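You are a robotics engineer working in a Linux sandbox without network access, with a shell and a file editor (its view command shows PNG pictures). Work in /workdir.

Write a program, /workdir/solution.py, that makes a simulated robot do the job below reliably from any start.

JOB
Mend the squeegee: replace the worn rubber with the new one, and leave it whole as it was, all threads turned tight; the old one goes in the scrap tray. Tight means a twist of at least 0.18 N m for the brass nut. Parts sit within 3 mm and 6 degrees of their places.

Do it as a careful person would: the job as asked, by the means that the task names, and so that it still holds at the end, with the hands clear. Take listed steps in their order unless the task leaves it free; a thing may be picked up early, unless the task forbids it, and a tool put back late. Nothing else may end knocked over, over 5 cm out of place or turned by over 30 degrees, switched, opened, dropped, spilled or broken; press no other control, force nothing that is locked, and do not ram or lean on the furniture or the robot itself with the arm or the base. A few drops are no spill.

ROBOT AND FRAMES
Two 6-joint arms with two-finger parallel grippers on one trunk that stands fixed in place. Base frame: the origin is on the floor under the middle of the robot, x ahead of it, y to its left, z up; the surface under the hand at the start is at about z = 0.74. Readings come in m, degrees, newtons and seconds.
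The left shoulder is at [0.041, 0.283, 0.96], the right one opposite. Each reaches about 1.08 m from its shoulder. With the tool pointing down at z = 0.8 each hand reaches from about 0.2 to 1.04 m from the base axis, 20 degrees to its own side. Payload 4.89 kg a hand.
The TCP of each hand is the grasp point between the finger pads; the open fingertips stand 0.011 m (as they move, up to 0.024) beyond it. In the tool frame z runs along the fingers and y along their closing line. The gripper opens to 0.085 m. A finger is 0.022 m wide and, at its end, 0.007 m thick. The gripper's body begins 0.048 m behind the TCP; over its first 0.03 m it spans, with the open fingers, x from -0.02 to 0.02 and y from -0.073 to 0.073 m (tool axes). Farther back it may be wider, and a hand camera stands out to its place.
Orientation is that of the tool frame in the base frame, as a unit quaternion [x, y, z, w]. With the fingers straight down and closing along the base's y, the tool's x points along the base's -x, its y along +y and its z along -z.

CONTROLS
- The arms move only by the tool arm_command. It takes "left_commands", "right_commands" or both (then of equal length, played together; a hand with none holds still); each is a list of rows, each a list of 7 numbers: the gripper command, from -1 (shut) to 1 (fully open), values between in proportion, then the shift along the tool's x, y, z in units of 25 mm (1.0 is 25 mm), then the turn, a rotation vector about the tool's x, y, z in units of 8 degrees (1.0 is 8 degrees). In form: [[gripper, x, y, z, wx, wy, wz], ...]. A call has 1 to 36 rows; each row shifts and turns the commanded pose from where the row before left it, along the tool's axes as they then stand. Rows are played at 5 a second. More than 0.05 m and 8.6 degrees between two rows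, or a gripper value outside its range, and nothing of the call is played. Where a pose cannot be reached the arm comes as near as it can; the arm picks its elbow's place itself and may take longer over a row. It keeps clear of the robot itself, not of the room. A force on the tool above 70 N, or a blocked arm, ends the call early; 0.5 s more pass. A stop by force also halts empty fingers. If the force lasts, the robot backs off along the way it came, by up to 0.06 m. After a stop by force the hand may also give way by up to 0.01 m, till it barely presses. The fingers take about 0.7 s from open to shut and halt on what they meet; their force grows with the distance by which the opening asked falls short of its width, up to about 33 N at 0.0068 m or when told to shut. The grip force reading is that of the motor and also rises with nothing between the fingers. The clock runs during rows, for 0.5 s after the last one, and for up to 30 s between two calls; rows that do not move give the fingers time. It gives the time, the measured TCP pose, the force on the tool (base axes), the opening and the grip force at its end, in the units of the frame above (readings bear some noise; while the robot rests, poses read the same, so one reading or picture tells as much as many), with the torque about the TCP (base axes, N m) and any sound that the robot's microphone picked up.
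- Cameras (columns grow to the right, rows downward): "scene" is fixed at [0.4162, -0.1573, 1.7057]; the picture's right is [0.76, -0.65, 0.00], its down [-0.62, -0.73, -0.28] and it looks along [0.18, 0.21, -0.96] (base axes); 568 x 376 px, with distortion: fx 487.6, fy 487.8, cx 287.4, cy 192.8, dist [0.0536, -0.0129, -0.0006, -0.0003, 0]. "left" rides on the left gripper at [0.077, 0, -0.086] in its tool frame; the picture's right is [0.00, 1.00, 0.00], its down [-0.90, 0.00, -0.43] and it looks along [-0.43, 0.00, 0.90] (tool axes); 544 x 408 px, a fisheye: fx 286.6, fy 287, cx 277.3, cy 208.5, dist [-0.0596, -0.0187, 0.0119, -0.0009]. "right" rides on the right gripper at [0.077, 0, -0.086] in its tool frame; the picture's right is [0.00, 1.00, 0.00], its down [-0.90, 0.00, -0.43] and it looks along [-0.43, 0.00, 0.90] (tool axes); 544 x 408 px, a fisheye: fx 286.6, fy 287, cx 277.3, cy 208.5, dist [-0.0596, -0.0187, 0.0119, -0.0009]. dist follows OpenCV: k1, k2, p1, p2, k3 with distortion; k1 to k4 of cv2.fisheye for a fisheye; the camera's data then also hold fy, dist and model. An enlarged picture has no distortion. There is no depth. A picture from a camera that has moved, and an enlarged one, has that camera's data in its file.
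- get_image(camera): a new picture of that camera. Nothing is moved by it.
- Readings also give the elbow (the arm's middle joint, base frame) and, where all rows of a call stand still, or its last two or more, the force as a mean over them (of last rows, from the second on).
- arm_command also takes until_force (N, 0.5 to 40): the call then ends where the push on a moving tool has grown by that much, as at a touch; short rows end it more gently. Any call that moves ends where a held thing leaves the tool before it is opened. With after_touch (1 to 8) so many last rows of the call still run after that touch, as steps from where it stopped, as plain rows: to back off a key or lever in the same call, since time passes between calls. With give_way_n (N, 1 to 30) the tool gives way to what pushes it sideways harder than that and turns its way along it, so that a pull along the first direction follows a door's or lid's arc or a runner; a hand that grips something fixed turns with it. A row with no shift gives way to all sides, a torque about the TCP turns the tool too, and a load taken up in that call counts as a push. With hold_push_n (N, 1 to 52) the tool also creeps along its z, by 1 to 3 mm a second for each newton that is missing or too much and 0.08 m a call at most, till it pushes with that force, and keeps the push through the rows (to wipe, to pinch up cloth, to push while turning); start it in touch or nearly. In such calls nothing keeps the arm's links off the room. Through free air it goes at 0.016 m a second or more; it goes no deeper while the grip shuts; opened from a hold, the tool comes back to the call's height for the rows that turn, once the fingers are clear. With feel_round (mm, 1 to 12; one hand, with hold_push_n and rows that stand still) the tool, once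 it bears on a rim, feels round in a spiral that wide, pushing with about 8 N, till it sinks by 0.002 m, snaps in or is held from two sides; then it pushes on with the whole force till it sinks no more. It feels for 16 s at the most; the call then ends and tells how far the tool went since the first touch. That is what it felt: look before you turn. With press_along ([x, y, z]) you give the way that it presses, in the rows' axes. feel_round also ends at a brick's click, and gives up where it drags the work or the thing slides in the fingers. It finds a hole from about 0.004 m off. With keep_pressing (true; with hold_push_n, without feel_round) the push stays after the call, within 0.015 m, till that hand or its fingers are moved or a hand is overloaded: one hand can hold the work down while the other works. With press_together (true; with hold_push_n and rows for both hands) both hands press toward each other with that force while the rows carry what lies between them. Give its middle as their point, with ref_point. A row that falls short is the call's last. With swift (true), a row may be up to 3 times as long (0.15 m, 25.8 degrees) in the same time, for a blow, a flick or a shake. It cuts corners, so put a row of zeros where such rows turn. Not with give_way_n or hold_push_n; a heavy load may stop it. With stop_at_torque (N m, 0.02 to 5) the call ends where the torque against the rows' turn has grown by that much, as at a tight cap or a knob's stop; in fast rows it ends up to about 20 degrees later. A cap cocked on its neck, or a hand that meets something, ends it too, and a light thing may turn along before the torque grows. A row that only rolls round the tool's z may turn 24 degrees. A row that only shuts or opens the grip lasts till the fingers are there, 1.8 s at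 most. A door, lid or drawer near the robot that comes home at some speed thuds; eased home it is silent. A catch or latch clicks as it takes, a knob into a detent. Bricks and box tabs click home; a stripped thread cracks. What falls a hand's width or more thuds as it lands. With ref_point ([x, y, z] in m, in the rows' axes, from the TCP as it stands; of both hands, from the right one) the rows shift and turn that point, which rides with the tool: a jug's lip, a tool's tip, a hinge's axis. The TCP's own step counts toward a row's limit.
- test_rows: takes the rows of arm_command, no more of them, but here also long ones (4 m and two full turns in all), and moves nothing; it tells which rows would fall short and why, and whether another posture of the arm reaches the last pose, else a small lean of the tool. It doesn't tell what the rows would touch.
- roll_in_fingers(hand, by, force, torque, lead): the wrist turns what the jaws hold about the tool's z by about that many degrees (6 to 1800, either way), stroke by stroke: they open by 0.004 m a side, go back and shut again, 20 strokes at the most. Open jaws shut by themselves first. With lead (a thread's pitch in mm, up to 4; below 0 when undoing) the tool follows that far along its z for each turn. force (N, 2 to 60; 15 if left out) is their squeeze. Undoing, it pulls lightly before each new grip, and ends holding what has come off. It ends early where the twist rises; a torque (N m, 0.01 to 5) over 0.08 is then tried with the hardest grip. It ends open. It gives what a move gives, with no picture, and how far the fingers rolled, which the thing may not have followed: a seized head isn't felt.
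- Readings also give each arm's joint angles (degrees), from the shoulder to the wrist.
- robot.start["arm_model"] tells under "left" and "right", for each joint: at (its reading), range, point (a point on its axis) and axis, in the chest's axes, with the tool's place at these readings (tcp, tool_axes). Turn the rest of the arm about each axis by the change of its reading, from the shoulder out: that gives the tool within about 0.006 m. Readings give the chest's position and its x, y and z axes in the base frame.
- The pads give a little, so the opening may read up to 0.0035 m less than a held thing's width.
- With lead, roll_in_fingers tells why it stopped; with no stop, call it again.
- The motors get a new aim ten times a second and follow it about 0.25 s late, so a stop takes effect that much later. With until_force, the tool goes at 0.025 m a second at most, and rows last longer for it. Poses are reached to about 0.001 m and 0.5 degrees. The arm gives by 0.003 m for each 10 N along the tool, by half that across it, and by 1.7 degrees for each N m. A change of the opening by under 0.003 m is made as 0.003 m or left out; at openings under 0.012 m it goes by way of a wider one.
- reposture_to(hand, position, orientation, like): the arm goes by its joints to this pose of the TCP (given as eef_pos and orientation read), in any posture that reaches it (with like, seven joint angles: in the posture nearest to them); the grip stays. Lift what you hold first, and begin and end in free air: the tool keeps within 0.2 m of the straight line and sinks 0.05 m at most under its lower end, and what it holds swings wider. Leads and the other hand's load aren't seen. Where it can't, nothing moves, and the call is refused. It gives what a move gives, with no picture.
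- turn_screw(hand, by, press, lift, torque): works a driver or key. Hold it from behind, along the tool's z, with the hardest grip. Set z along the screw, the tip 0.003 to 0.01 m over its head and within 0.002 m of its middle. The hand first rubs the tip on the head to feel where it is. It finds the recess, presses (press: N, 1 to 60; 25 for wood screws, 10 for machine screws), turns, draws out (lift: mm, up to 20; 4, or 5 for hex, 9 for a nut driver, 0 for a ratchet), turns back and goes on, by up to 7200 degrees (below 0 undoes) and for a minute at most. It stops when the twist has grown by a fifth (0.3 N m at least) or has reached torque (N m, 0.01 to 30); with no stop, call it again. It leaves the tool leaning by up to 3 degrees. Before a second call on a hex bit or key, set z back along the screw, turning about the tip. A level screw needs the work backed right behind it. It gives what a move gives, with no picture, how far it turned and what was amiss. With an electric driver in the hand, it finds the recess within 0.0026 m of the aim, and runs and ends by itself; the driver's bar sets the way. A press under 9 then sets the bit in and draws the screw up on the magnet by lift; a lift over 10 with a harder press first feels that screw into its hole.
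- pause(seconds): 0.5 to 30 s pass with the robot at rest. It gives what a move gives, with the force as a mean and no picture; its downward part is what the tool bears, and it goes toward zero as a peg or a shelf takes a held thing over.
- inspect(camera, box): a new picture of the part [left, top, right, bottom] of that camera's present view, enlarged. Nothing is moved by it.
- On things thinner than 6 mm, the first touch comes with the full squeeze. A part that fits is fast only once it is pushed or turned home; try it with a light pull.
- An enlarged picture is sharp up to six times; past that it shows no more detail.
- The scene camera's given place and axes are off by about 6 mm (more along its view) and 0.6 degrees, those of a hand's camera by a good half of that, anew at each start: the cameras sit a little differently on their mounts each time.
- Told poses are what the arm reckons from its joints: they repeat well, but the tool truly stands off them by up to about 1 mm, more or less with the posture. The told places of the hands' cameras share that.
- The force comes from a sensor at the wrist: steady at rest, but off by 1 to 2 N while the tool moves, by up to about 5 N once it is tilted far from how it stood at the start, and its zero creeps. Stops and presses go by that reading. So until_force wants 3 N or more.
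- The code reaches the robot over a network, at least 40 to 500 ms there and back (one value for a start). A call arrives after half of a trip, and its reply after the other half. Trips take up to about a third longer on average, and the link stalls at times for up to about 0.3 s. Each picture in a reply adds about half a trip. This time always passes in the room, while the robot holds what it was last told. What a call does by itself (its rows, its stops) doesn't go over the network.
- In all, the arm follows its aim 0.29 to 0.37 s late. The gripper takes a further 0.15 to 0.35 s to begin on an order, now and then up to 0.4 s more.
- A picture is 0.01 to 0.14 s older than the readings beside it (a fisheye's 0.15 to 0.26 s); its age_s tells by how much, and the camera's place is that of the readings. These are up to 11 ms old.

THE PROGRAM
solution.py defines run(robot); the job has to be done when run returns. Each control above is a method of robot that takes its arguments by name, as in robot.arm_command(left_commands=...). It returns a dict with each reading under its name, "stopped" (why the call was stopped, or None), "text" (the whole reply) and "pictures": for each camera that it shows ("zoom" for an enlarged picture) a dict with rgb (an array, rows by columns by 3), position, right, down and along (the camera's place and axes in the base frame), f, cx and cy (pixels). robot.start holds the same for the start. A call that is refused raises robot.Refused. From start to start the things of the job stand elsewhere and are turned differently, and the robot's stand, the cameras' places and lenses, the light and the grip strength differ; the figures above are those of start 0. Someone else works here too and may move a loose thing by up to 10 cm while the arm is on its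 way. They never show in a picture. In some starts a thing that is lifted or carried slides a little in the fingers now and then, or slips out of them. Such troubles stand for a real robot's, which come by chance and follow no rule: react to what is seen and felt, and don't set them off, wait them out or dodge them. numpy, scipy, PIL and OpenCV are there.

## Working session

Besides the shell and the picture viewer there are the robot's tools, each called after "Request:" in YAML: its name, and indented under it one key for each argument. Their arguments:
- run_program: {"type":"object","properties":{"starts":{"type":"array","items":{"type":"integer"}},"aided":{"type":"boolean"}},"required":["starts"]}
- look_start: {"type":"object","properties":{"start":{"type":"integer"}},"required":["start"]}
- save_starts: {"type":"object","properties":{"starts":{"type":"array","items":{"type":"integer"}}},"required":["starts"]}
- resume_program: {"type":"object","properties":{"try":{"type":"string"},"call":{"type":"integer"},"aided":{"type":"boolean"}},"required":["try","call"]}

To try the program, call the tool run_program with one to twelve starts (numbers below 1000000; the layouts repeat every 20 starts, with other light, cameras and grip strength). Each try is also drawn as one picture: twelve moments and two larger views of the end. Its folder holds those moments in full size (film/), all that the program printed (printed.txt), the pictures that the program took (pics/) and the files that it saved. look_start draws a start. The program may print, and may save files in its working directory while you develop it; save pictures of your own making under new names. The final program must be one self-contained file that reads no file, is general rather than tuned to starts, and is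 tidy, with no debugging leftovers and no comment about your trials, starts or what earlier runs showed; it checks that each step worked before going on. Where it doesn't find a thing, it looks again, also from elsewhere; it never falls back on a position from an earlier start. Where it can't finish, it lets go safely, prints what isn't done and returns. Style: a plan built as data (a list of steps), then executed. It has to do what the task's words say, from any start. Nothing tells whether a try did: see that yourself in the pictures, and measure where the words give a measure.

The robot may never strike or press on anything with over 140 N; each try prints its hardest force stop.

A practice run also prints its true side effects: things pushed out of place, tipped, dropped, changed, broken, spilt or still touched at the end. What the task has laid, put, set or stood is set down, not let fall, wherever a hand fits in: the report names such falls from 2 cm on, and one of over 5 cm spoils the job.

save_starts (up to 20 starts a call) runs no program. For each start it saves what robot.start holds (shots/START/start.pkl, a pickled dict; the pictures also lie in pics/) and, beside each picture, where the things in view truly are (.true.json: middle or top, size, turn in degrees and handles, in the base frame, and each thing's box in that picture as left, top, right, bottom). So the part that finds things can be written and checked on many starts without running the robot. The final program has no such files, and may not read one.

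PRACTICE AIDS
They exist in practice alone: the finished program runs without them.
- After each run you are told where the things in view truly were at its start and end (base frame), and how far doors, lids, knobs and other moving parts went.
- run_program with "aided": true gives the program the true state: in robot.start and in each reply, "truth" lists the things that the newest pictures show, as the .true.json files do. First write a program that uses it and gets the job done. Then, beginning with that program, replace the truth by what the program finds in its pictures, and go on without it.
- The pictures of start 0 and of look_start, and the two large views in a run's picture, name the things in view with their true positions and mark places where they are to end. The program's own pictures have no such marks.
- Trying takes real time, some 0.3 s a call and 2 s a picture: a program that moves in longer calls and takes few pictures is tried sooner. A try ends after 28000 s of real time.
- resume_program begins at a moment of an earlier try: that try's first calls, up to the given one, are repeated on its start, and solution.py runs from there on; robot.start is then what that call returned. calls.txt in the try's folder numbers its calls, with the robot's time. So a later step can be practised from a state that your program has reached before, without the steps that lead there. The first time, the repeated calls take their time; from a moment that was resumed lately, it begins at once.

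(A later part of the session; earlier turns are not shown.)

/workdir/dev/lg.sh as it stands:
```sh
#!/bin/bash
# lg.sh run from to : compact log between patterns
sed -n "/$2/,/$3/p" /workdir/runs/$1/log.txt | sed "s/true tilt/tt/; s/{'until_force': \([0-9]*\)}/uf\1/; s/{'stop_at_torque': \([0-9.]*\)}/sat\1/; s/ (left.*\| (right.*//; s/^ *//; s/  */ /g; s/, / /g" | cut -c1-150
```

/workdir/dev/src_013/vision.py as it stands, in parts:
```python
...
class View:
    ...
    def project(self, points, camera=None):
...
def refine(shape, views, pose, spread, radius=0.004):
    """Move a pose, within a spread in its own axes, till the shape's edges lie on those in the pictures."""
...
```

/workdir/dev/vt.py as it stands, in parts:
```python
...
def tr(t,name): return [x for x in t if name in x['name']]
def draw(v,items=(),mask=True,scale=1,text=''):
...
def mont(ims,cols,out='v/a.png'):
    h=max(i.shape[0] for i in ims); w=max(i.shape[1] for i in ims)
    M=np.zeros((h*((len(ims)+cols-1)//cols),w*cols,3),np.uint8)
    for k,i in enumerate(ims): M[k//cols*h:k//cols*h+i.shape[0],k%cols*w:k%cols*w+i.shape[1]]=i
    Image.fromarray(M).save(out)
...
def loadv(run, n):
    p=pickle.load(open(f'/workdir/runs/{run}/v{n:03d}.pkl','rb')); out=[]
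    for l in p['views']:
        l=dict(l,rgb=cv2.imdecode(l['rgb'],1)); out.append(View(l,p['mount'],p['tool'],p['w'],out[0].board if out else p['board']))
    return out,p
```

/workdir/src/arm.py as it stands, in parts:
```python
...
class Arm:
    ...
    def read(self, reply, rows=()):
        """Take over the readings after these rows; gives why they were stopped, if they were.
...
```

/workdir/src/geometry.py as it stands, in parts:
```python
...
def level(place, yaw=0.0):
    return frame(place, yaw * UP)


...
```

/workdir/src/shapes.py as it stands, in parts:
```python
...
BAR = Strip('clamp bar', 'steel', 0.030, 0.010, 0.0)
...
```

Request:
run_program:
  starts: [0,1,2,3,4,5,6,7,8,10,11,14]
  aided: true

```text
start 0: the program ran to its end; ended at 1458 s after 651 calls; force stops 0; side effects: none; picture: runs/014_start0/film.png
truly, at the start (base frame, m): new rubber middle [0.631, -0.255, 0.764], turned 0.0 degrees; clamp bar middle [0.629, -0.04, 0.774], turned -90.0 degrees; brass nut middle [0.629, 0.035, 0.789], turned -90.0 degrees; brass nut middle [0.629, -0.04, 0.789], turned -90.0 degrees; brass nut middle [0.629, -0.115, 0.789], turned -90.0 degrees; worn rubber middle [0.639, -0.04, 0.764], turned -90.0 degrees; scrap top [0.631, 0.2, 0.756], turned -90.0 degrees; scrap tray middle [0.631, 0.2, 0.766], turned -90.0 degrees; squeegee handle middle [0.605, -0.04, 0.77], turned -90.0 degrees; number two stencil middle [0.396, 0.35, 0.748], turned -94.0 degrees; mending board middle [0.631, -0.04, 0.752], turned -90.0 degrees; letter a stencil middle [0.636, 0.49, 0.748], turned -178.0 degrees
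truly, at the end (base frame, m): new rubber middle [0.638, -0.04, 0.764], turned -91.0 degrees; clamp bar middle [0.629, -0.04, 0.774], turned -90.0 degrees; brass nut middle [0.63, 0.035, 0.789], turned 59.0 degrees; brass nut middle [0.629, -0.04, 0.789], turned 88.0 degrees; brass nut middle [0.628, -0.115, 0.789], turned 82.0 degrees; worn rubber middle [0.631, 0.198, 0.76], turned -1.0 degrees; scrap top [0.631, 0.2, 0.756], turned -90.0 degrees; number two stencil middle [0.396, 0.35, 0.748], turned -94.0 degrees; letter a stencil middle [0.636, 0.49, 0.748], turned -178.0 degrees; scrap tray middle [0.631, 0.2, 0.766], turned -90.0 degrees; red t-shirt middle [0.46, -0.737, 0.766], its own corners (two of the hem, then the upper outer ends) [[0.452, -0.755, 0.741], [0.511, -0.721, 0.741], [0.547, -0.699, 0.745], [0.387, -0.803, 0.741]], the middle of its top edge [0.575, -0.737, 0.741], 24% lying open
lift the clamp bar off: the views of the clamp bar do not agree
put nut 1 on and turn it tight: the nut does not go onto the stud
put nut 3 on and turn it tight: the nut does not go onto the stud
put nut 3 on and turn it tight: the studs are not clearly seen
Done: the squeegee has its new rubber, its nuts are tight and the worn rubber is in the tray.

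start 1: the program ran to its end; ended at 708 s after 317 calls; force stops 0; side effects: none; picture: runs/014_start1/film.png
truly, at the start (base frame, m): new rubber middle [0.631, -0.205, 0.764], turned 0.0 degrees; clamp bar middle [0.629, 0.01, 0.774], turned -90.0 degrees; brass nut middle [0.629, 0.085, 0.789], turned -90.0 degrees; brass nut middle [0.629, 0.01, 0.789], turned -90.0 degrees; brass nut middle [0.629, -0.065, 0.789], turned -90.0 degrees; worn rubber middle [0.639, 0.01, 0.764], turned -90.0 degrees; scrap top [0.631, 0.25, 0.756], turned -90.0 degrees; scrap tray middle [0.631, 0.25, 0.766], turned -90.0 degrees; squeegee handle middle [0.605, 0.01, 0.77], turned -90.0 degrees; number two stencil middle [0.396, 0.4, 0.748], turned -94.0 degrees; mending board middle [0.631, 0.01, 0.752], turned -90.0 degrees; letter a stencil middle [0.636, 0.54, 0.748], turned -178.0 degrees
truly, at the end (base frame, m): new rubber middle [0.631, -0.205, 0.764], turned 0.0 degrees; clamp bar middle [0.704, 0.011, 0.757], turned -90.0 degrees; brass nut middle [0.521, 0.086, 0.762], turned 68.0 degrees; brass nut middle [0.522, 0.011, 0.762], turned 69.0 degrees; brass nut middle [0.521, -0.066, 0.762], turned 91.0 degrees; worn rubber middle [0.638, 0.011, 0.764], turned -90.0 degrees; scrap top [0.631, 0.25, 0.756], turned -90.0 degrees; number two stencil middle [0.396, 0.4, 0.748], turned -94.0 degrees; letter a stencil middle [0.636, 0.54, 0.748], turned -178.0 degrees; scrap tray middle [0.631, 0.25, 0.766], turned -90.0 degrees; red t-shirt middle [0.46, -0.687, 0.766], its own corners (two of the hem, then the upper outer ends) [[0.453, -0.705, 0.741], [0.511, -0.671, 0.741], [0.547, -0.649, 0.745], [0.387, -0.753, 0.741]], the middle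 of its top edge [0.575, -0.686, 0.741], 24% lying open
take nut 3 off: the part slipped out of the fingers
lift the clamp bar off: the views of the clamp bar do not agree
lift the clamp bar off: the views of the clamp bar do not agree
lift the clamp bar off: the views of the clamp bar do not agree
lift the clamp bar off: the views of the clamp bar do not agree
lift the clamp bar off: the views of the clamp bar do not agree
Not done: lift the clamp bar off; lift the worn rubber off; lay the worn rubber in the scrap tray; put the new rubber on the studs; put the clamp bar on the studs; put nut 2 on and turn it tight; put nut 1 on and turn it tight; put nut 3 on and turn it tight

start 2: the program ran to its end; ended at 1229 s after 545 calls; force stops 0; side effects: none; picture: runs/014_start2/film.png
truly, at the start (base frame, m): new rubber middle [0.731, -0.105, 0.764], turned 0.0 degrees; clamp bar middle [0.729, 0.11, 0.774], turned -90.0 degrees; brass nut middle [0.729, 0.185, 0.789], turned -90.0 degrees; brass nut middle [0.729, 0.11, 0.789], turned -90.0 degrees; brass nut middle [0.729, 0.035, 0.789], turned -90.0 degrees; worn rubber middle [0.739, 0.11, 0.764], turned -90.0 degrees; scrap top [0.731, 0.35, 0.756], turned -90.0 degrees; scrap tray middle [0.731, 0.35, 0.766], turned -90.0 degrees; squeegee handle middle [0.705, 0.11, 0.77], turned -90.0 degrees; number two stencil middle [0.496, 0.5, 0.748], turned -94.0 degrees; mending board middle [0.731, 0.11, 0.752], turned -90.0 degrees; squeegee leaflet middle [0.992, 0.179, 0.873], turned -90.0 degrees; letter a stencil middle [0.736, 0.64, 0.748], turned -178.0 degrees
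truly, at the end (base frame, m): new rubber middle [0.739, 0.11, 0.764], turned -91.0 degrees; clamp bar middle [0.729, 0.11, 0.774], turned -91.0 degrees; brass nut middle [0.73, 0.185, 0.789], turned -97.0 degrees; brass nut middle [0.729, 0.11, 0.789], turned -126.0 degrees; brass nut middle [0.728, 0.035, 0.789], turned 77.0 degrees; worn rubber middle [0.732, 0.349, 0.76], turned -1.0 degrees; scrap top [0.731, 0.35, 0.756], turned -90.0 degrees; number two stencil middle [0.496, 0.5, 0.748], turned -94.0 degrees; red t-shirt middle [0.56, -0.587, 0.766], its own corners (two of the hem, then the upper outer ends) [[0.552, -0.605, 0.741], [0.611, -0.571, 0.741], [0.647, -0.549, 0.745], [0.487, -0.653, 0.741]], the middle of its top edge [0.675, -0.587, 0.741], 24% lying open; scrap tray middle [0.731, 0.35, 0.766], turned -90.0 degrees; letter a stencil middle [0.736, 0.64, 0.748], turned -178.0 degrees
Done: the squeegee has its new rubber, its nuts are tight and the worn rubber is in the tray.

start 3: the program ran to its end; ended at 1440 s after 600 calls; force stops 0; side effects: none; picture: runs/014_start3/film.png
truly, at the start (base frame, m): new rubber middle [0.631, -0.155, 0.764], turned 0.0 degrees; clamp bar middle [0.629, 0.06, 0.774], turned -90.0 degrees; brass nut middle [0.629, 0.135, 0.789], turned -90.0 degrees; brass nut middle [0.629, 0.06, 0.789], turned -90.0 degrees; brass nut middle [0.629, -0.015, 0.789], turned -90.0 degrees; worn rubber middle [0.639, 0.06, 0.764], turned -90.0 degrees; scrap top [0.631, 0.3, 0.756], turned -90.0 degrees; scrap tray middle [0.631, 0.3, 0.766], turned -90.0 degrees; number two stencil middle [0.396, 0.45, 0.748], turned -94.0 degrees; squeegee handle middle [0.605, 0.06, 0.77], turned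 -90.0 degrees; mending board middle [0.631, 0.06, 0.752], turned -90.0 degrees
truly, at the end (base frame, m): new rubber middle [0.638, 0.059, 0.764], turned -91.0 degrees; clamp bar middle [0.629, 0.059, 0.774], turned -91.0 degrees; brass nut middle [0.63, 0.134, 0.789], turned -21.0 degrees; brass nut middle [0.629, 0.059, 0.789], turned -135.0 degrees; brass nut middle [0.628, -0.016, 0.789], turned -159.0 degrees; worn rubber middle [0.63, 0.299, 0.76], turned 0.0 degrees; scrap top [0.631, 0.3, 0.756], turned -90.0 degrees; scrap tray middle [0.631, 0.3, 0.766], turned -90.0 degrees; red t-shirt middle [0.46, -0.637, 0.766], its own corners (two of the hem, then the upper outer ends) [[0.452, -0.655, 0.741], [0.511, -0.621, 0.741], [0.547, -0.599, 0.745], [0.387, -0.703, 0.741]], the middle of its top edge [0.575, -0.637, 0.741], 24% lying open
put nut 3 on and turn it tight: the nut does not go onto the stud
Done: the squeegee has its new rubber, its nuts are tight and the worn rubber is in the tray.

start 4: the program ran to its end; ended at 588 s after 252 calls; force stops 0; side effects: none; picture: runs/014_start4/film.png
truly, at the start (base frame, m): new rubber middle [0.731, -0.255, 0.764], turned 0.0 degrees; clamp bar middle [0.729, -0.04, 0.774], turned -90.0 degrees; brass nut middle [0.729, 0.035, 0.789], turned -90.0 degrees; brass nut middle [0.729, -0.04, 0.789], turned -90.0 degrees; brass nut middle [0.729, -0.115, 0.789], turned -90.0 degrees; worn rubber middle [0.739, -0.04, 0.764], turned -90.0 degrees; scrap top [0.731, 0.2, 0.756], turned -90.0 degrees; scrap tray middle [0.731, 0.2, 0.766], turned -90.0 degrees; squeegee handle middle [0.705, -0.04, 0.77], turned -90.0 degrees; number two stencil middle [0.496, 0.35, 0.748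], turned -94.0 degrees; mending board middle [0.731, -0.04, 0.752], turned -90.0 degrees; letter a stencil middle [0.736, 0.49, 0.748], turned -178.0 degrees
truly, at the end (base frame, m): new rubber middle [0.731, -0.255, 0.764], turned 0.0 degrees; clamp bar middle [0.729, -0.039, 0.774], turned -90.0 degrees; brass nut middle [0.621, 0.035, 0.762], turned 68.0 degrees; brass nut middle [0.621, -0.04, 0.762], turned 68.0 degrees; brass nut middle [0.621, -0.114, 0.762], turned 69.0 degrees; worn rubber middle [0.739, -0.039, 0.764], turned -90.0 degrees; scrap top [0.731, 0.2, 0.756], turned -90.0 degrees; number two stencil middle [0.496, 0.35, 0.748], turned -94.0 degrees; letter a stencil middle [0.736, 0.49, 0.748], turned -178.0 degrees; red t-shirt middle [0.56, -0.737, 0.766], its own corners (two of the hem, then the upper outer ends) [[0.552, -0.755, 0.741], [0.611, -0.721, 0.741], [0.647, -0.699, 0.745], [0.487, -0.803, 0.741]], the middle of its top edge [0.675, -0.737, 0.741], 24% lying open; scrap tray middle [0.731, 0.2, 0.766], turned -90.0 degrees
lift the clamp bar off: the views of the clamp bar do not agree
lift the clamp bar off: the views of the clamp bar do not agree
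lift the clamp bar off: the views of the clamp bar do not agree
lift the clamp bar off: the views of the clamp bar do not agree
lift the clamp bar off: the views of the clamp bar do not agree
Not done: lift the clamp bar off; lift the worn rubber off; lay the worn rubber in the scrap tray; put the new rubber on the studs; put the clamp bar on the studs; put nut 2 on and turn it tight; put nut 1 on and turn it tight; put nut 3 on and turn it tight

start 5: the program ran to its end; ended at 1269 s after 558 calls; force stops 0; side effects: none; picture: runs/014_start5/film.png
truly, at the start (base frame, m): new rubber middle [0.731, -0.155, 0.764], turned 0.0 degrees; clamp bar middle [0.729, 0.06, 0.774], turned -90.0 degrees; brass nut middle [0.729, 0.135, 0.789], turned -90.0 degrees; brass nut middle [0.729, 0.06, 0.789], turned -90.0 degrees; brass nut middle [0.729, -0.015, 0.789], turned -90.0 degrees; worn rubber middle [0.739, 0.06, 0.764], turned -90.0 degrees; scrap top [0.731, 0.3, 0.756], turned -90.0 degrees; scrap tray middle [0.731, 0.3, 0.766], turned -90.0 degrees; number two stencil middle [0.496, 0.45, 0.748], turned -94.0 degrees; letter a stencil middle [0.736, 0.59, 0.748], turned -178.0 degrees; squeegee handle middle [0.705, 0.06, 0.77], turned -90.0 degrees
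truly, at the end (base frame, m): new rubber middle [0.738, 0.061, 0.764], turned -91.0 degrees; clamp bar middle [0.728, 0.06, 0.774], turned -91.0 degrees; brass nut middle [0.729, 0.135, 0.789], turned 78.0 degrees; brass nut middle [0.728, 0.06, 0.789], turned 179.0 degrees; brass nut middle [0.727, -0.015, 0.789], turned -174.0 degrees; worn rubber middle [0.73, 0.299, 0.76], turned 0.0 degrees; scrap top [0.731, 0.3, 0.756], turned -90.0 degrees; red t-shirt middle [0.56, -0.637, 0.766], its own corners (two of the hem, then the upper outer ends) [[0.552, -0.655, 0.741], [0.611, -0.621, 0.741], [0.647, -0.599, 0.745], [0.487, -0.703, 0.741]], the middle of its top edge [0.675, -0.637, 0.741], 24% lying open; scrap tray middle [0.731, 0.3, 0.766], turned -90.0 degrees; letter a stencil middle [0.736, 0.59, 0.748], turned -178.0 degrees
measure it with the left hand: the squeegee is not clearly seen
put the new rubber on the studs: the right hand was stopped: stopped in row 17 (right hand): the held thing left the tool; the commanded pose is now the measured one
Done: the squeegee has its new rubber, its nuts are tight and the worn rubber is in the tray.

start 6: the program ran to its end; ended at 1264 s after 551 calls; force stops 0; side effects: none; picture: runs/014_start6/film.png
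truly, at the start (base frame, m): new rubber middle [0.681, -0.205, 0.764], turned 0.0 degrees; clamp bar middle [0.679, 0.01, 0.774], turned -90.0 degrees; brass nut middle [0.679, 0.085, 0.789], turned -90.0 degrees; brass nut middle [0.679, 0.01, 0.789], turned -90.0 degrees; brass nut middle [0.679, -0.065, 0.789], turned -90.0 degrees; worn rubber middle [0.689, 0.01, 0.764], turned -90.0 degrees; scrap top [0.681, 0.25, 0.756], turned -90.0 degrees; scrap tray middle [0.681, 0.25, 0.766], turned -90.0 degrees; number two stencil middle [0.446, 0.4, 0.748], turned -94.0 degrees; squeegee handle middle [0.655, 0.01, 0.77], turned -90.0 degrees; mending board middle [0.681, 0.01, 0.752], turned -90.0 degrees; letter a stencil middle [0.686, 0.54, 0.748], turned -178.0 degrees; squeegee leaflet middle [0.944, -0.073, 0.873], turned -90.0 degrees
truly, at the end (base frame, m): new rubber middle [0.688, 0.009, 0.764], turned -91.0 degrees; clamp bar middle [0.678, 0.009, 0.774], turned -91.0 degrees; brass nut middle [0.679, 0.084, 0.789], turned 85.0 degrees; brass nut middle [0.679, 0.009, 0.789], turned 92.0 degrees; brass nut middle [0.678, -0.066, 0.789], turned -178.0 degrees; worn rubber middle [0.682, 0.248, 0.76], turned -1.0 degrees; scrap top [0.681, 0.25, 0.756], turned -90.0 degrees; number two stencil middle [0.446, 0.4, 0.748], turned -94.0 degrees; letter a stencil middle [0.686, 0.54, 0.748], turned -178.0 degrees; scrap tray middle [0.681, 0.25, 0.766], turned -90.0 degrees; red t-shirt middle [0.51, -0.687, 0.766], its own corners (two of the hem, then the upper outer ends) [[0.502, -0.705, 0.741], [0.561, -0.671, 0.741], [0.597, -0.649, 0.745], [0.437, -0.753, 0.741]], the middle of its top edge [0.625, -0.687, 0.741], 24% lying open
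Done: the squeegee has its new rubber, its nuts are tight and the worn rubber is in the tray.

start 7: the program ran to its end; ended at 1432 s after 601 calls; force stops 0; side effects: none; picture: runs/014_start7/film.png
truly, at the start (base frame, m): new rubber middle [0.631, -0.205, 0.764], turned 0.0 degrees; clamp bar middle [0.629, 0.01, 0.774], turned -90.0 degrees; brass nut middle [0.629, 0.085, 0.789], turned -90.0 degrees; brass nut middle [0.629, 0.01, 0.789], turned -90.0 degrees; brass nut middle [0.629, -0.065, 0.789], turned -90.0 degrees; worn rubber middle [0.639, 0.01, 0.764], turned -90.0 degrees; scrap top [0.631, 0.25, 0.756], turned -90.0 degrees; scrap tray middle [0.631, 0.25, 0.766], turned -90.0 degrees; squeegee handle middle [0.605, 0.01, 0.77], turned -90.0 degrees; number two stencil middle [0.396, 0.4, 0.748], turned -94.0 degrees; mending board middle [0.631, 0.01, 0.752], turned -90.0 degrees; letter a stencil middle [0.636, 0.54, 0.748], turned -178.0 degrees; squeegee leaflet middle [0.904, -0.002, 0.873], turned -90.0 degrees
truly, at the end (base frame, m): new rubber middle [0.639, 0.009, 0.764], turned -90.0 degrees; clamp bar middle [0.63, 0.009, 0.774], turned -90.0 degrees; brass nut middle [0.63, 0.084, 0.789], turned 89.0 degrees; brass nut middle [0.63, 0.009, 0.789], turned 13.0 degrees; brass nut middle [0.629, -0.066, 0.789], turned -93.0 degrees; worn rubber middle [0.634, 0.249, 0.76], turned 0.0 degrees; scrap top [0.631, 0.25, 0.756], turned -90.0 degrees; number two stencil middle [0.396, 0.4, 0.748], turned -94.0 degrees; letter a stencil middle [0.636, 0.54, 0.748], turned -178.0 degrees; scrap tray middle [0.631, 0.25, 0.766], turned -90.0 degrees; red t-shirt middle [0.46, -0.687, 0.766], its own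 corners (two of the hem, then the upper outer ends) [[0.452, -0.705, 0.741], [0.511, -0.671, 0.741], [0.547, -0.649, 0.745], [0.387, -0.753, 0.741]], the middle of its top edge [0.575, -0.687, 0.741], 24% lying open
put the new rubber on the studs: the new rubber does not lie on the studs
Done: the squeegee has its new rubber, its nuts are tight and the worn rubber is in the tray.

start 8: the program ran to its end; ended at 991 s after 465 calls; force stops 0; side effects: none; picture: runs/014_start8/film.png
truly, at the start (base frame, m): new rubber middle [0.731, -0.155, 0.764], turned 0.0 degrees; clamp bar middle [0.729, 0.06, 0.774], turned -90.0 degrees; brass nut middle [0.729, 0.135, 0.789], turned -90.0 degrees; brass nut middle [0.729, 0.06, 0.789], turned -90.0 degrees; brass nut middle [0.729, -0.015, 0.789], turned -90.0 degrees; worn rubber middle [0.739, 0.06, 0.764], turned -90.0 degrees; scrap top [0.731, 0.3, 0.756], turned -90.0 degrees; scrap tray middle [0.731, 0.3, 0.766], turned -90.0 degrees; number two stencil middle [0.496, 0.45, 0.748], turned -94.0 degrees; squeegee handle middle [0.705, 0.06, 0.77], turned -90.0 degrees; mending board middle [0.731, 0.06, 0.752], turned -90.0 degrees
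truly, at the end (base frame, m): new rubber middle [0.739, 0.06, 0.764], turned -90.0 degrees; clamp bar middle [0.729, 0.059, 0.774], turned -90.0 degrees; brass nut middle [0.62, 0.134, 0.762], turned 69.0 degrees; brass nut middle [0.641, 0.083, 0.762], turned 67.0 degrees; brass nut middle [0.622, -0.016, 0.762], turned 69.0 degrees; worn rubber middle [0.732, 0.298, 0.76], turned 0.0 degrees; scrap top [0.731, 0.3, 0.756], turned -90.0 degrees; number two stencil middle [0.496, 0.45, 0.748], turned -94.0 degrees; red t-shirt middle [0.56, -0.637, 0.766], its own corners (two of the hem, then the upper outer ends) [[0.552, -0.655, 0.741], [0.611, -0.621, 0.741], [0.647, -0.599, 0.745], [0.487, -0.703, 0.741]], the middle of its top edge [0.675, -0.637, 0.741], 24% lying open; scrap tray middle [0.731, 0.3, 0.766], turned -90.0 degrees; letter a stencil middle [0.736, 0.59, 0.748], turned -178.0 degrees
put nut 2 on and turn it tight: the fingers shut to 0 mm
put nut 2 on and turn it tight: the nut is boxed in
put nut 2 on and turn it tight: the nut is boxed in
put nut 2 on and turn it tight: the nut is boxed in
put nut 2 on and turn it tight: the nut is boxed in
Not done: put nut 2 on and turn it tight; put nut 1 on and turn it tight; put nut 3 on and turn it tight

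start 10: the program ran to its end; ended at 1225 s after 536 calls; force stops 0; side effects: none; picture: runs/014_start10/film.png
truly, at the start (base frame, m): new rubber middle [0.631, -0.155, 0.764], turned 0.0 degrees; clamp bar middle [0.629, 0.06, 0.774], turned -90.0 degrees; brass nut middle [0.629, 0.135, 0.789], turned -90.0 degrees; brass nut middle [0.629, 0.06, 0.789], turned -90.0 degrees; brass nut middle [0.629, -0.015, 0.789], turned -90.0 degrees; worn rubber middle [0.639, 0.06, 0.764], turned -90.0 degrees; scrap top [0.631, 0.3, 0.756], turned -90.0 degrees; scrap tray middle [0.631, 0.3, 0.766], turned -90.0 degrees; number two stencil middle [0.396, 0.45, 0.748], turned -94.0 degrees; squeegee handle middle [0.605, 0.06, 0.77], turned -90.0 degrees; mending board middle [0.631, 0.06, 0.752], turned -90.0 degrees; letter a stencil middle [0.636, 0.59, 0.748], turned -178.0 degrees; squeegee leaflet middle [0.896, 0.087, 0.873], turned -91.0 degrees
truly, at the end (base frame, m): new rubber middle [0.639, 0.06, 0.764], turned -90.0 degrees; clamp bar middle [0.629, 0.06, 0.774], turned -90.0 degrees; brass nut middle [0.63, 0.134, 0.789], turned -61.0 degrees; brass nut middle [0.629, 0.059, 0.789], turned -112.0 degrees; brass nut middle [0.628, -0.016, 0.789], turned -100.0 degrees; worn rubber middle [0.631, 0.299, 0.76], turned 0.0 degrees; scrap top [0.631, 0.3, 0.756], turned -90.0 degrees; number two stencil middle [0.396, 0.45, 0.748], turned -94.0 degrees; scrap tray middle [0.631, 0.3, 0.766], turned -90.0 degrees; letter a stencil middle [0.636, 0.59, 0.748], turned -178.0 degrees; red t-shirt middle [0.46, -0.637, 0.766], its own corners (two of the hem, then the upper outer ends) [[0.452, -0.655, 0.741], [0.511, -0.621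, 0.741], [0.547, -0.599, 0.745], [0.387, -0.703, 0.741]], the middle of its top edge [0.575, -0.637, 0.741], 24% lying open
Done: the squeegee has its new rubber, its nuts are tight and the worn rubber is in the tray.

start 11: the program ran to its end; ended at 1312 s after 613 calls; force stops 0; side effects: none; picture: runs/014_start11/film.png
truly, at the start (base frame, m): new rubber middle [0.731, -0.105, 0.764], turned 0.0 degrees; clamp bar middle [0.729, 0.11, 0.774], turned -90.0 degrees; brass nut middle [0.729, 0.185, 0.789], turned -90.0 degrees; brass nut middle [0.729, 0.11, 0.789], turned -90.0 degrees; brass nut middle [0.729, 0.035, 0.789], turned -90.0 degrees; worn rubber middle [0.739, 0.11, 0.764], turned -90.0 degrees; scrap top [0.731, 0.35, 0.756], turned -90.0 degrees; scrap tray middle [0.731, 0.35, 0.766], turned -90.0 degrees; number two stencil middle [0.496, 0.5, 0.748], turned -94.0 degrees; squeegee handle middle [0.705, 0.11, 0.77], turned -90.0 degrees; letter a stencil middle [0.736, 0.64, 0.748], turned -178.0 degrees; mending board middle [0.731, 0.11, 0.752], turned -90.0 degrees
truly, at the end (base frame, m): new rubber middle [0.739, 0.11, 0.764], turned -90.0 degrees; clamp bar middle [0.729, 0.11, 0.774], turned -91.0 degrees; brass nut middle [0.73, 0.185, 0.789], turned -124.0 degrees; brass nut middle [0.729, 0.11, 0.789], turned -31.0 degrees; brass nut middle [0.728, 0.035, 0.789], turned -95.0 degrees; worn rubber middle [0.731, 0.349, 0.76], turned 0.0 degrees; scrap top [0.731, 0.35, 0.756], turned -90.0 degrees; number two stencil middle [0.496, 0.5, 0.748], turned -94.0 degrees; red t-shirt middle [0.56, -0.587, 0.766], its own corners (two of the hem, then the upper outer ends) [[0.552, -0.605, 0.741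], [0.611, -0.571, 0.741], [0.647, -0.549, 0.745], [0.487, -0.653, 0.741]], the middle of its top edge [0.675, -0.587, 0.741], 24% lying open; scrap tray middle [0.731, 0.35, 0.766], turned -90.0 degrees; letter a stencil middle [0.736, 0.64, 0.748], turned -178.0 degrees
measure it with the right hand: the squeegee is not clearly seen
put nut 3 on and turn it tight: the nut has slid in the fingers
put nut 3 on and turn it tight: the nut does not go onto the stud
Done: the squeegee has its new rubber, its nuts are tight and the worn rubber is in the tray.

start 14: the program ran to its end; ended at 648 s after 283 calls; force stops 0; side effects: none; picture: runs/014_start14/film.png
truly, at the start (base frame, m): new rubber middle [0.631, -0.305, 0.764], turned 0.0 degrees; clamp bar middle [0.629, -0.09, 0.774], turned -90.0 degrees; brass nut middle [0.629, -0.015, 0.789], turned -90.0 degrees; brass nut middle [0.629, -0.09, 0.789], turned -90.0 degrees; brass nut middle [0.629, -0.165, 0.789], turned -90.0 degrees; worn rubber middle [0.639, -0.09, 0.764], turned -90.0 degrees; scrap top [0.631, 0.15, 0.756], turned -90.0 degrees; scrap tray middle [0.631, 0.15, 0.766], turned -90.0 degrees; squeegee handle middle [0.605, -0.09, 0.77], turned -90.0 degrees; mending board middle [0.631, -0.09, 0.752], turned -90.0 degrees; letter a stencil middle [0.636, 0.44, 0.748], turned -178.0 degrees; number two stencil middle [0.396, 0.3, 0.748], turned -94.0 degrees; squeegee leaflet middle [0.892, -0.078, 0.873], turned -92.0 degrees
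truly, at the end (base frame, m): new rubber middle [0.631, -0.305, 0.764], turned 0.0 degrees; clamp bar middle [0.705, -0.09, 0.757], turned -90.0 degrees; brass nut middle [0.521, -0.016, 0.762], turned -112.0 degrees; brass nut middle [0.521, -0.091, 0.762], turned 69.0 degrees; brass nut middle [0.522, -0.166, 0.762], turned 69.0 degrees; worn rubber middle [0.64, -0.091, 0.764], turned -90.0 degrees; scrap top [0.631, 0.15, 0.756], turned -90.0 degrees; number two stencil middle [0.396, 0.3, 0.748], turned -94.0 degrees; letter a stencil middle [0.636, 0.44, 0.748], turned -178.0 degrees; scrap tray middle [0.631, 0.15, 0.766], turned -90.0 degrees; red t-shirt middle [0.46, -0.787, 0.766], its own corners (two of the hem, then the upper outer ends) [[0.452, -0.805, 0.741], [0.511, -0.771, 0.741], [0.547, -0.749, 0.745], [0.387, -0.853, 0.741]], the middle of its top edge [0.575, -0.787, 0.741], 24% lying open
lift the clamp bar off: the views of the clamp bar do not agree
lift the clamp bar off: the views of the clamp bar do not agree
lift the clamp bar off: the views of the clamp bar do not agree
lift the clamp bar off: the views of the clamp bar do not agree
lift the clamp bar off: the views of the clamp bar do not agree
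Not done: lift the clamp bar off; lift the worn rubber off; lay the worn rubber in the scrap tray; put the new rubber on the studs; put the clamp bar on the studs; put nut 2 on and turn it tight; put nut 1 on and turn it tight; put nut 3 on and turn it tight
```

```bash
cd /workdir; dev/lg.sh 014_start4 '== lift the clamp' '== let go' | head -16; echo; dev/lg.sh 014_start1 '== lift the clamp' '== let go' | grep -v "^\." | head -40; echo; dev/lg.sh 014_start14 '== lift the clamp' '== let go' | grep -v "^\." | head -22
```

```text
== lift the clamp bar off (call 186 446s)
.187 449s r n6 [ 0.6784 -0.0389 0.9281] y89.8 t0.2 w 0.0849 f [-0.2 -0.1 0.1] tz -0.02 
search clamp bar v[24] [ 0.7294 -0.0374 0.7749] y90.1 t8.7 col 0.95 edg 0.77 ERR [0.4 1.6 0.9] yaw 0.1 tt 0
refine clamp bar v[24] [ 0.7299 -0.0378 0.7727] y90.4 t0.0 col 0.96 edg 0.51 ERR [ 0.9 1.2 -1.3] yaw 0.4 tt 0
.189 451s r n6 [ 0.7297 -0.0382 0.8595] y115.1 t0.1 w 0.0849 f [0.0 0.6 0.4] tz -0.01 
search clamp bar v[24 25] [ 0.7289 -0.0379 0.7745] y-89.5 t4.8 col 0.96 edg 0.55 ERR [-0.1 1.1 0.5] yaw 0.5 tt 0
refine clamp bar v[24 25] [ 0.729 -0.0384 0.7742] y-89.7 t0.0 col 0.97 edg 0.53 ERR [0. 0.6 0.2] yaw 0.3 tt 0
.191 455s r n9 [ 0.7293 -0.0383 0.8594] y65.4 t0.2 w 0.0849 f [0.4 0.6 -0.3] tz -0.01 
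search clamp bar v[25 26] [ 0.7288 -0.0379 0.7735] y90.4 t0.7 col 0.94 edg 0.57 ERR [-0.2 1.1 -0.5] yaw 0.4 tt 0
refine clamp bar v[25 26] [ 0.7288 -0.0381 0.7734] y90.4 t0.0 col 0.95 edg 0.59 ERR [-0.2 0.9 -0.6] yaw 0.4 tt 0
.193 460s r n14 [ 0.7294 -0.0381 0.8578] y160.4 t0.2 w 0.0849 f [0.1 0.2 0.4] tz -0.01 
search clamp bar v[26 27] [ 0.7289 -0.0375 0.7734] y90.4 t0.3 col 0.93 edg 0.61 ERR [-0.1 1.5 -0.6] yaw 0.4 tt 0
refine clamp bar v[26 27] [ 0.7289 -0.0378 0.7734] y90.3 t0.0 col 0.96 edg 0.63 ERR [-0.1 1.2 -0.6] yaw 0.3 tt 0
!! FAILED Failed('the views of the clamp bar do not agree')
== let go and look again (call 194 460s)
== lift the clamp bar off (call 199 472s)

== lift the clamp bar off (call 220 498s)
search clamp bar v[34] [0.6304 0.0093 0.7732] y90.1 t8.3 col 0.93 edg 0.78 ERR [ 2.4 -1.7 -0.8] yaw 0.1 tt 0
refine clamp bar v[34] [0.6302 0.0096 0.7732] y90.0 t0.0 col 0.92 edg 0.47 ERR [ 2.2 -1.4 -0.8] yaw -0.0 tt 0
search clamp bar v[34 35] [0.6293 0.0092 0.7755] y-90.1 t4.4 col 0.93 edg 0.58 ERR [ 1.3 -1.8 1.5] yaw -0.1 tt 0
refine clamp bar v[34 35] [0.6295 0.0091 0.7753] y-90.1 t0.0 col 0.94 edg 0.53 ERR [ 1.5 -1.9 1.3] yaw -0.1 tt 0
search clamp bar v[35 36] [0.6292 0.01 0.7743] y89.9 t0.3 col 0.91 edg 0.60 ERR [ 1.2 -1. 0.3] yaw -0.1 tt 0
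refine clamp bar v[35 36] [0.6292 0.01 0.7743] y89.9 t0.0 col 0.91 edg 0.60 ERR [ 1.2 -1. 0.3] yaw -0.1 tt 0
search clamp bar v[36 37] [0.6294 0.01 0.7739] y90.0 t0.6 col 0.90 edg 0.68 ERR [ 1.4 -1. -0.1] yaw -0.0 tt 0
refine clamp bar v[36 37] [0.6294 0.01 0.7739] y90.0 t0.0 col 0.90 edg 0.65 ERR [ 1.4 -1. -0.1] yaw -0.0 tt 0
search clamp bar v[38] [0.7056 0.0097 0.7553] y-89.8 t8.4 col 0.92 edg 0.72 ERR [ 1.6 -1.3 -1.7] yaw 0.2 tt 0
refine clamp bar v[38] [0.7049 0.01 0.7564] y-90.0 t0.0 col 0.92 edg 0.40 ERR [ 0.9 -1. -0.6] yaw -0.0 tt 0
search clamp bar v[38 39] [0.7045 0.0102 0.7571] y90.0 t4.2 col 0.92 edg 0.50 ERR [ 0.5 -0.8 0.1] yaw 0.0 tt 0
refine clamp bar v[38 39] [0.7047 0.01 0.7568] y90.0 t0.0 col 0.93 edg 0.47 ERR [ 0.7 -1. -0.2] yaw 0.0 tt 0
search clamp bar v[39 40] [0.7047 0.0102 0.757 ] y90.1 t0.9 col 0.92 edg 0.52 ERR [ 0.7 -0.8 -0. ] yaw 0.1 tt 0
refine clamp bar v[39 40] [0.7047 0.01 0.7569] y90.0 t0.0 col 0.92 edg 0.51 ERR [ 0.7 -1. -0.1] yaw 0.0 tt 0
search clamp bar v[40 41] [0.7047 0.0101 0.7573] y90.0 t1.3 col 0.92 edg 0.59 ERR [ 0.7 -0.9 0.3] yaw 0.0 tt 0
refine clamp bar v[40 41] [0.7046 0.0101 0.7573] y90.0 t0.0 col 0.92 edg 0.57 ERR [ 0.6 -0.9 0.3] yaw 0.0 tt 0
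!! FAILED Failed('the views of the clamp bar do not agree')
== let go and look again (call 259 582s)
== lift the clamp bar off (call 264 595s)
search clamp bar v[44] [0.7055 0.0096 0.7549] y-89.9 t8.3 col 0.92 edg 0.73 ERR [ 1.5 -1.4 -2.1] yaw 0.1 tt 0
refine clamp bar v[44] [0.7049 0.0106 0.7559] y-90.0 t0.0 col 0.94 edg 0.42 ERR [ 0.9 -0.4 -1.1] yaw -0.0 tt 0
search clamp bar v[44 45] [0.7047 0.0102 0.7568] y90.0 t4.0 col 0.94 edg 0.54 ERR [ 0.7 -0.8 -0.2] yaw 0.0 tt 0
refine clamp bar v[44 45] [0.7047 0.0102 0.7567] y90.0 t0.0 col 0.94 edg 0.54 ERR [ 0.7 -0.8 -0.3] yaw 0.0 tt 0
search clamp bar v[45 46] [0.7048 0.0104 0.7572] y-90.0 t1.6 col 0.91 edg 0.58 ERR [ 0.8 -0.6 0.2] yaw 0.0 tt 0
refine clamp bar v[45 46] [0.7049 0.0103 0.7571] y-90.0 t0.0 col 0.92 edg 0.54 ERR [ 0.9 -0.7 0.1] yaw 0.0 tt 0
search clamp bar v[46 47] [0.7049 0.0104 0.7575] y-90.0 t1.8 col 0.92 edg 0.63 ERR [ 0.9 -0.6 0.5] yaw -0.0 tt 0
refine clamp bar v[46 47] [0.7047 0.0102 0.7576] y-90.0 t0.0 col 0.93 edg 0.61 ERR [ 0.7 -0.8 0.6] yaw 0.0 tt 0
!! FAILED Failed('the views of the clamp bar do not agree')
== let go and look again (call 272 609s)
== lift the clamp bar off (call 277 622s)
search clamp bar v[50] [0.7056 0.0098 0.755 ] y90.2 t8.0 col 0.93 edg 0.72 ERR [ 1.6 -1.2 -2. ] yaw 0.2 tt 0
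refine clamp bar v[50] [0.7051 0.011 0.7557] y89.9 t0.0 col 0.93 edg 0.40 ERR [ 1.1 -0. -1.3] yaw -0.1 tt 0
search clamp bar v[50 51] [0.7046 0.0104 0.7572] y90.0 t4.2 col 0.94 edg 0.52 ERR [ 0.6 -0.6 0.2] yaw 0.0 tt 0
refine clamp bar v[50 51] [0.7047 0.0102 0.757 ] y90.0 t0.0 col 0.93 edg 0.50 ERR [ 0.7 -0.8 -0. ] yaw -0.0 tt 0
search clamp bar v[51 52] [0.7046 0.0103 0.7568] y-90.0 t2.5 col 0.91 edg 0.58 ERR [ 0.6 -0.7 -0.2] yaw 0.0 tt 0
refine clamp bar v[51 52] [0.7046 0.0102 0.7567] y-90.0 t0.0 col 0.91 edg 0.54 ERR [ 0.6 -0.8 -0.3] yaw 0.0 tt 0
search clamp bar v[52 53] [0.7046 0.0104 0.7571] y-90.0 t1.1 col 0.91 edg 0.62 ERR [ 0.6 -0.6 0.1] yaw 0.0 tt 0
refine clamp bar v[52 53] [0.7045 0.0102 0.7571] y-90.0 t0.0 col 0.91 edg 0.62 ERR [ 0.5 -0.8 0.1] yaw 0.0 tt 0
!! FAILED Failed('the views of the clamp bar do not agree')

== lift the clamp bar off (call 187 442s)
search clamp bar v[24] [ 0.6307 -0.0912 0.7727] y-89.6 t8.0 col 0.93 edg 0.77 ERR [ 0.7 -0.2 -1.3] yaw 0.4 tt 0
refine clamp bar v[24] [ 0.6308 -0.0908 0.7722] y-89.6 t0.0 col 0.93 edg 0.47 ERR [ 0.8 0.2 -1.8] yaw 0.4 tt 0
search clamp bar v[24 25] [ 0.6296 -0.0914 0.7744] y-89.6 t3.0 col 0.95 edg 0.50 ERR [-0.4 -0.4 0.4] yaw 0.4 tt 0
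refine clamp bar v[24 25] [ 0.6298 -0.0921 0.7747] y-89.7 t0.0 col 0.95 edg 0.55 ERR [-0.2 -1.1 0.7] yaw 0.3 tt 0
search clamp bar v[25 26] [ 0.6298 -0.0908 0.7744] y-89.7 t0.6 col 0.90 edg 0.60 ERR [-0.2 0.2 0.4] yaw 0.3 tt 0
refine clamp bar v[25 26] [ 0.6298 -0.0914 0.7743] y-89.7 t0.0 col 0.93 edg 0.58 ERR [-0.2 -0.4 0.3] yaw 0.3 tt 0
search clamp bar v[26 27] [ 0.6301 -0.0909 0.7739] y90.3 t0.9 col 0.90 edg 0.69 ERR [ 0.1 0.1 -0.1] yaw 0.3 tt 0
refine clamp bar v[26 27] [ 0.63 -0.0912 0.7739] y90.3 t0.0 col 0.91 edg 0.68 ERR [-0. -0.2 -0.1] yaw 0.3 tt 0
search clamp bar v[28] [ 0.7062 -0.0904 0.7549] y-89.8 t8.0 col 0.93 edg 0.73 ERR [ 1.2 -0.4 -2.1] yaw 0.2 tt 0
refine clamp bar v[28] [ 0.7057 -0.0903 0.7554] y-89.9 t0.0 col 0.93 edg 0.44 ERR [ 0.7 -0.3 -1.6] yaw 0.1 tt 0
search clamp bar v[28 29] [ 0.7052 -0.0902 0.7566] y90.2 t4.8 col 0.94 edg 0.52 ERR [ 0.2 -0.2 -0.4] yaw 0.2 tt 0
refine clamp bar v[28 29] [ 0.7054 -0.0903 0.7564] y90.1 t0.0 col 0.94 edg 0.51 ERR [ 0.4 -0.3 -0.6] yaw 0.1 tt 0
search clamp bar v[29 30] [ 0.7054 -0.0899 0.7565] y-89.8 t0.6 col 0.91 edg 0.56 ERR [ 0.4 0.1 -0.5] yaw 0.2 tt 0
refine clamp bar v[29 30] [ 0.7054 -0.0901 0.7564] y-89.8 t0.0 col 0.91 edg 0.54 ERR [ 0.4 -0.1 -0.6] yaw 0.2 tt 0
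search clamp bar v[30 31] [ 0.7055 -0.0899 0.7564] y-89.8 t1.0 col 0.90 edg 0.65 ERR [ 0.5 0.1 -0.6] yaw 0.2 tt 0
refine clamp bar v[30 31] [ 0.7054 -0.0902 0.7565] y-89.8 t0.0 col 0.91 edg 0.63 ERR [ 0.4 -0.2 -0.5] yaw 0.2 tt 0
!! FAILED Failed('the views of the clamp bar do not agree')
== let go and look again (call 225 524s)
== lift the clamp bar off (call 230 536s)
search clamp bar v[34] [ 0.7064 -0.0904 0.7547] y-89.7 t7.7 col 0.93 edg 0.73 ERR [ 1.4 -0.4 -2.3] yaw 0.3 tt 0
refine clamp bar v[34] [ 0.7058 -0.0903 0.7555] y-89.8 t0.0 col 0.93 edg 0.44 ERR [ 0.8 -0.3 -1.5] yaw 0.2 tt 0
```

```bash
cd /workdir && cat dev/vt.py dev/sv.py; dev/lg.sh 014_start8 '== put nut 2' END | head -48
```

```text
import pickle,glob,sys,time,os
from PIL import Image,ImageDraw
exec(''.join(open(f'/workdir/src/{n}.py').read() for n in ('head','geometry','shapes','vision')))
np.set_printoptions(precision=4,suppress=True,linewidth=200)
rng=np.random.default_rng(0)
def load(f,mount=np.zeros(6)):
    p=pickle.load(open(f if f.endswith('.pkl') else f+'.pkl','rb'))
    tool=np.eye(4); tool[:3,:3]=Rotation.from_quat(p['q']).as_matrix(); tool[:3,3]=p['p']
    v=[View(p['wide'],mount,tool,p['w'])]
    if 'zoom' in p: v.append(View(p['zoom'],mount,tool,p['w'],v[0].board))
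    t=p['truth']; t=t['things'] if isinstance(t,dict) else t
    return v,t,tool
def tr(t,name): return [x for x in t if name in x['name']]
def draw(v,items=(),mask=True,scale=1,text=''):
    im=v.lens['rgb'].copy()
    if mask: im[~v.clear]=im[~v.clear]//2+np.array([0,0,100],np.uint8)
    im=cv2.resize(im,None,fx=scale,fy=scale,interpolation=cv2.INTER_CUBIC)
    for sh,pose in items:
        s=sh.visible(placed(np.linalg.inv(pose),v.camera[:3,3]))
        for u in (v.project(placed(pose,sh.points[s]))+.5)*scale-.5:
            if np.all(np.abs(u)<5000): cv2.circle(im,(int(round(u[0]*16)),int(round(u[1]*16))),12,(0,255,255),-1,cv2.LINE_AA,4)
    cv2.putText(im,text,(3,14),0,.45,(255,255,0),1)
    return im
def mont(ims,cols,out='v/a.png'):
    h=max(i.shape[0] for i in ims); w=max(i.shape[1] for i in ims)
    M=np.zeros((h*((len(ims)+cols-1)//cols),w*cols,3),np.uint8)
    for k,i in enumerate(ims): M[k//cols*h:k//cols*h+i.shape[0],k%cols*w:k%cols*w+i.shape[1]]=i
    Image.fromarray(M).save(out)
FLAT=np.array([.008,.005,0,0,0,6])
def loadv(run, n):
    p=pickle.load(open(f'/workdir/runs/{run}/v{n:03d}.pkl','rb')); out=[]
    for l in p['views']:
        l=dict(l,rgb=cv2.imdecode(l['rgb'],1)); out.append(View(l,p['mount'],p['tool'],p['w'],out[0].board if out else p['board']))
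    return out,p
# sv.py cols run:n[+k] ...   montage of logged views
exec(open('/workdir/dev/vt.py').read())
ims=[]
for a in sys.argv[2:]:
    run,n=a.split(':'); k=int(n.split('+')[1] or 1) if '+' in n else 0
    p=pickle.load(open(f'/workdir/runs/{run}/v{int(n.split("+")[0]):03d}.pkl','rb'))
    im=cv2.imdecode(p['views'][k]['rgb'],1); s=min(544/im.shape[1],408/im.shape[0]); im=cv2.resize(im,None,fx=s,fy=s,interpolation=cv2.INTER_AREA)
    cv2.putText(im,a,(3,14),0,.45,(255,255,0),1); ims.append(im)
mont(ims,int(sys.argv[1]))
== put nut 2 on and turn it tight (call 356 808s)
.357 809s l n5 [ 0.7291 -0.0012 0.8528] y-89.7 t0.1 w 0.0441 f [0.0 0.1 -0.5] tz 0.03 
.360 812s l n5 [0.7282 0.069 0.8527] y-89.2 t0.5 w 0.0441 f [-0.1 -0.4 -0.4] tz 0.02 
search brass nut v[55 56] [0.7048 0.0599 0.7833] y179.2 t0.0 col -0.25 edg 0.24 ERR [82.8 -0.1 31.3] yaw -68.8 tt 0
best handle v[55 56] [0.7289 0.0596 0.7779] y-89.4 t0.0 col 0.15 edg 0.98 ERR [-0.1 -0.7 -1.1] yaw 0.6 tt 0
.363 817s l n7 [0.6001 0.0025 0.8529] y-110.9 t0.1 w 0.0441 f [0.1 0.6 -0.5] tz 0.02 
.366 819s l n5 [0.6247 0.0684 0.8525] y-110.9 t0.1 w 0.0441 f [-0.1 0.2 -0.6] tz 0.01 
search brass nut v[57 58] [0.622 0.0594 0.7505] y69.1 t0.0 col 0.97 edg 0.95 ERR [ 0. -0.6 -1.5] yaw 1.1 tt 0
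.369 822s l n3 [0.6218 0.0597 0.8524] y-110.9 t0.1 w 0.03 f [0.5 -0.1 -0.2] tz 0.01 
.370 826s l n16 [0.6224 0.0596 0.7907] y-110.9 t0.1 w 0.03 f [0.0 -0.5 -0.2] tz 0.04 uf4 
.371 828s l n5 [0.6223 0.0597 0.7782] y-110.9 t0.1 w 0.03 f [0.2 -0.1 0.2] tz 0.04 uf4 
.372 829s l n1 [0.6223 0.0597 0.7782] y-110.9 t0.1 w 0.0 f [0.2 -0.2 0.0] tz 0.04 
!! FAILED Failed('the fingers shut to 0 mm')
== let go and look again (call 372 829s)
.373 830s l n1 [0.6223 0.0597 0.7782] y-110.9 t0.1 w 0.012 f [0.3 -0.1 0.0] tz 0.03 
.374 832s l n4 [0.6223 0.0598 0.8128] y-110.9 t0.1 w 0.012 f [-0.3 -0.1 -0.3] tz 0.01 
.375 836s l n18 [0.7088 0.0593 0.9175] y0.7 t0.3 w 0.0853 f [-0.4 -0.2 -0.4] tz 0.02 
search handle v[59] [0.7284 0.0599 0.7779] y-89.6 t0.0 col 0.67 edg 0.42 ERR [-0.6 -0.3 -1.1] yaw 0.4 tt 0
.377 841s l n14 [0.709 0.0593 0.8668] y-89.5 t0.3 w 0.0853 f [-0.2 -0.3 0.0] tz 0.04 
search handle v[59 60] [0.7286 0.0593 0.7779] y-89.6 t0.0 col 0.64 edg 0.49 ERR [-0.4 -0.9 -1.1] yaw 0.4 tt 0
== put nut 2 on and turn it tight (call 378 841s)
.379 845s l n4 [ 0.7299 -0.001 0.8527] y-89.5 t0.1 w 0.0441 f [0.1 0.0 -0.6] tz 0.02 
.382 847s l n5 [0.7288 0.0696 0.8524] y-89.5 t0.1 w 0.0441 f [-0.4 -0.2 0.2] tz 0.03 
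search brass nut v[61 62] [0.7085 0.0605 0.7902] y-0.0 t0.0 col -0.29 edg 0.30 ERR [ 67.5 -22.5 38.2] yaw -67.0 tt 0
best handle v[61 62] [0.7286 0.0595 0.7778] y-89.4 t0.0 col 0.15 edg 1.00 ERR [-0.4 -0.8 -1.2] yaw 0.6 tt 0
.385 853s l n7 [0.6003 0.0027 0.8537] y-110.6 t0.3 w 0.0441 f [0.6 0.1 -0.2] tz 0.01 
.388 855s l n5 [0.6251 0.0687 0.8526] y-111.1 t0.2 w 0.0441 f [0.1 -0.2 -0.1] tz 0.01 
search brass nut v[63 64] [0.6349 0.0646 0.7453] y75.1 t0.0 col 0.01 edg 0.30 ERR [ -6.1 -18.4 -6.7] yaw 8.1 tt 0
.391 858s l n5 [0.5718 0.0588 0.9284] y-111.0 t0.2 w 0.0853 f [0.6 -0.2 -0.4] tz 0.02 
search brass nut v[65] [0.6421 0.0828 0.7444] y67.8 t0.0 col 0.63 edg 0.67 ERR [ 1.1 -0.2 -7.6] yaw 0.8 tt 0
refine brass nut v[65] [0.6421 0.0828 0.7447] y67.9 t0.0 col 0.63 edg 0.66 ERR [ 1.1 -0.2 -7.3] yaw 0.9 tt 0
.393 866s l n28 [0.6422 0.0828 0.8524] y93.2 t0.1 w 0.0853 f [-0.4 -0.1 0.3] tz 0.04 
search brass nut v[65 66] [0.6414 0.0837 0.7494] y67.2 t0.0 col 0.81 edg 0.73 ERR [ 0.4 0.7 -2.6] yaw 0.2 tt 0
refine brass nut v[65 66] [0.6414 0.0837 0.7493] y67.3 t0.0 col 0.81 edg 0.72 ERR [ 0.4 0.7 -2.7] yaw 0.3 tt 0
.395 869s l n6 [0.6644 0.139 0.8528] y67.4 t0.3 w 0.0443 f [0.1 -0.5 0.0] tz 0.01 
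.398 871s l n4 [0.637 0.0743 0.853 ] y67.0 t0.2 w 0.0443 f [-0.1 0.0 0.1] tz 0.02 
search brass nut v[67 68] [0.6413 0.0832 0.751 ] y67.8 t0.0 col 0.98 edg 0.93 ERR [ 0.3 0.2 -1. ] yaw 0.8 tt 0
.401 874s l n3 [0.6412 0.0835 0.8528] y68.0 t0.3 w 0.0304 f [0.0 -0.3 -0.1] tz 0.03 
.402 878s l n16 [0.6416 0.083 0.7992] y68.0 t0.2 w 0.0304 f [-0.3 0.2 0.6] tz 0.02 uf4 STOP16
!! FAILED Failed('the nut is boxed in')
== let go and look again (call 402 878s)
.403 879s l n4 [0.641 0.083 0.834] y68.0 t0.3 w 0.0304 f [0.2 -0.2 -0.9] tz 0.0 
.404 883s l n12 [0.708 0.0587 0.918 ] y0.3 t0.4 w 0.0853 f [0.1 0.6 -0.6] tz 0.02 
search handle v[69] [0.7283 0.0601 0.7779] y-89.6 t0.0 col 0.65 edg 0.41 ERR [-0.7 -0. -1.1] yaw 0.4 tt 0
.406 887s l n14 [0.7082 0.0601 0.8678] y-89.8 t0.2 w 0.0853 f [-0.1 -0.6 0.3] tz 0.03 
search handle v[69 70] [0.7286 0.0608 0.7779] y-89.6 t0.0 col 0.65 edg 0.49 ERR [-0.4 0.7 -1.1] yaw 0.4 tt 0
== put nut 2 on and turn it tight (call 407 887s)
.408 891s l n4 [ 0.7285 -0.0002 0.8526] y-89.2 t0.0 w 0.0443 f [-0.2 0.4 -0.1] tz 0.02 
```

```bash
cd /workdir && cat > dev/t16.py <<'E'
exec(open('/workdir/dev/vt.py').read())
ims=[]
for run,n in (('014_start1',39),('014_start1',41),('014_start4',25)):
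    v,p=loadv(run,n); t=tr(p['truth'],'clamp bar')[0]
    pose=level(t['centre'],t['yaw'])
    f=refine(BAR.shape,v[:1],pose,[.002,.002,.001,0,0,1]); print(f.edges,(f.pose[:3,3]-pose[:3,3])*1e3)
    im=draw(v[0],[(BAR.shape,f.pose)],mask=False,scale=3)
    c=(v[0].project(pose[:3,3])*3).astype(int); x0=np.clip(c[0]-600,0,im.shape[1]-1200); y0=np.clip(c[1]-230,0,im.shape[0]-460)
    ims.append(im[y0:y0+460,x0:x0+1200])
mont(ims,1)
E
python dev/t16.py
```

```text
0.5363636363636364 [ 0.6239 -0.8953 -0.283 ]
0.6744186046511628 [ 0.4717 -0.9886 -0.0306]
0.6181818181818182 [-0.1888  0.5946 -0.3134]
```

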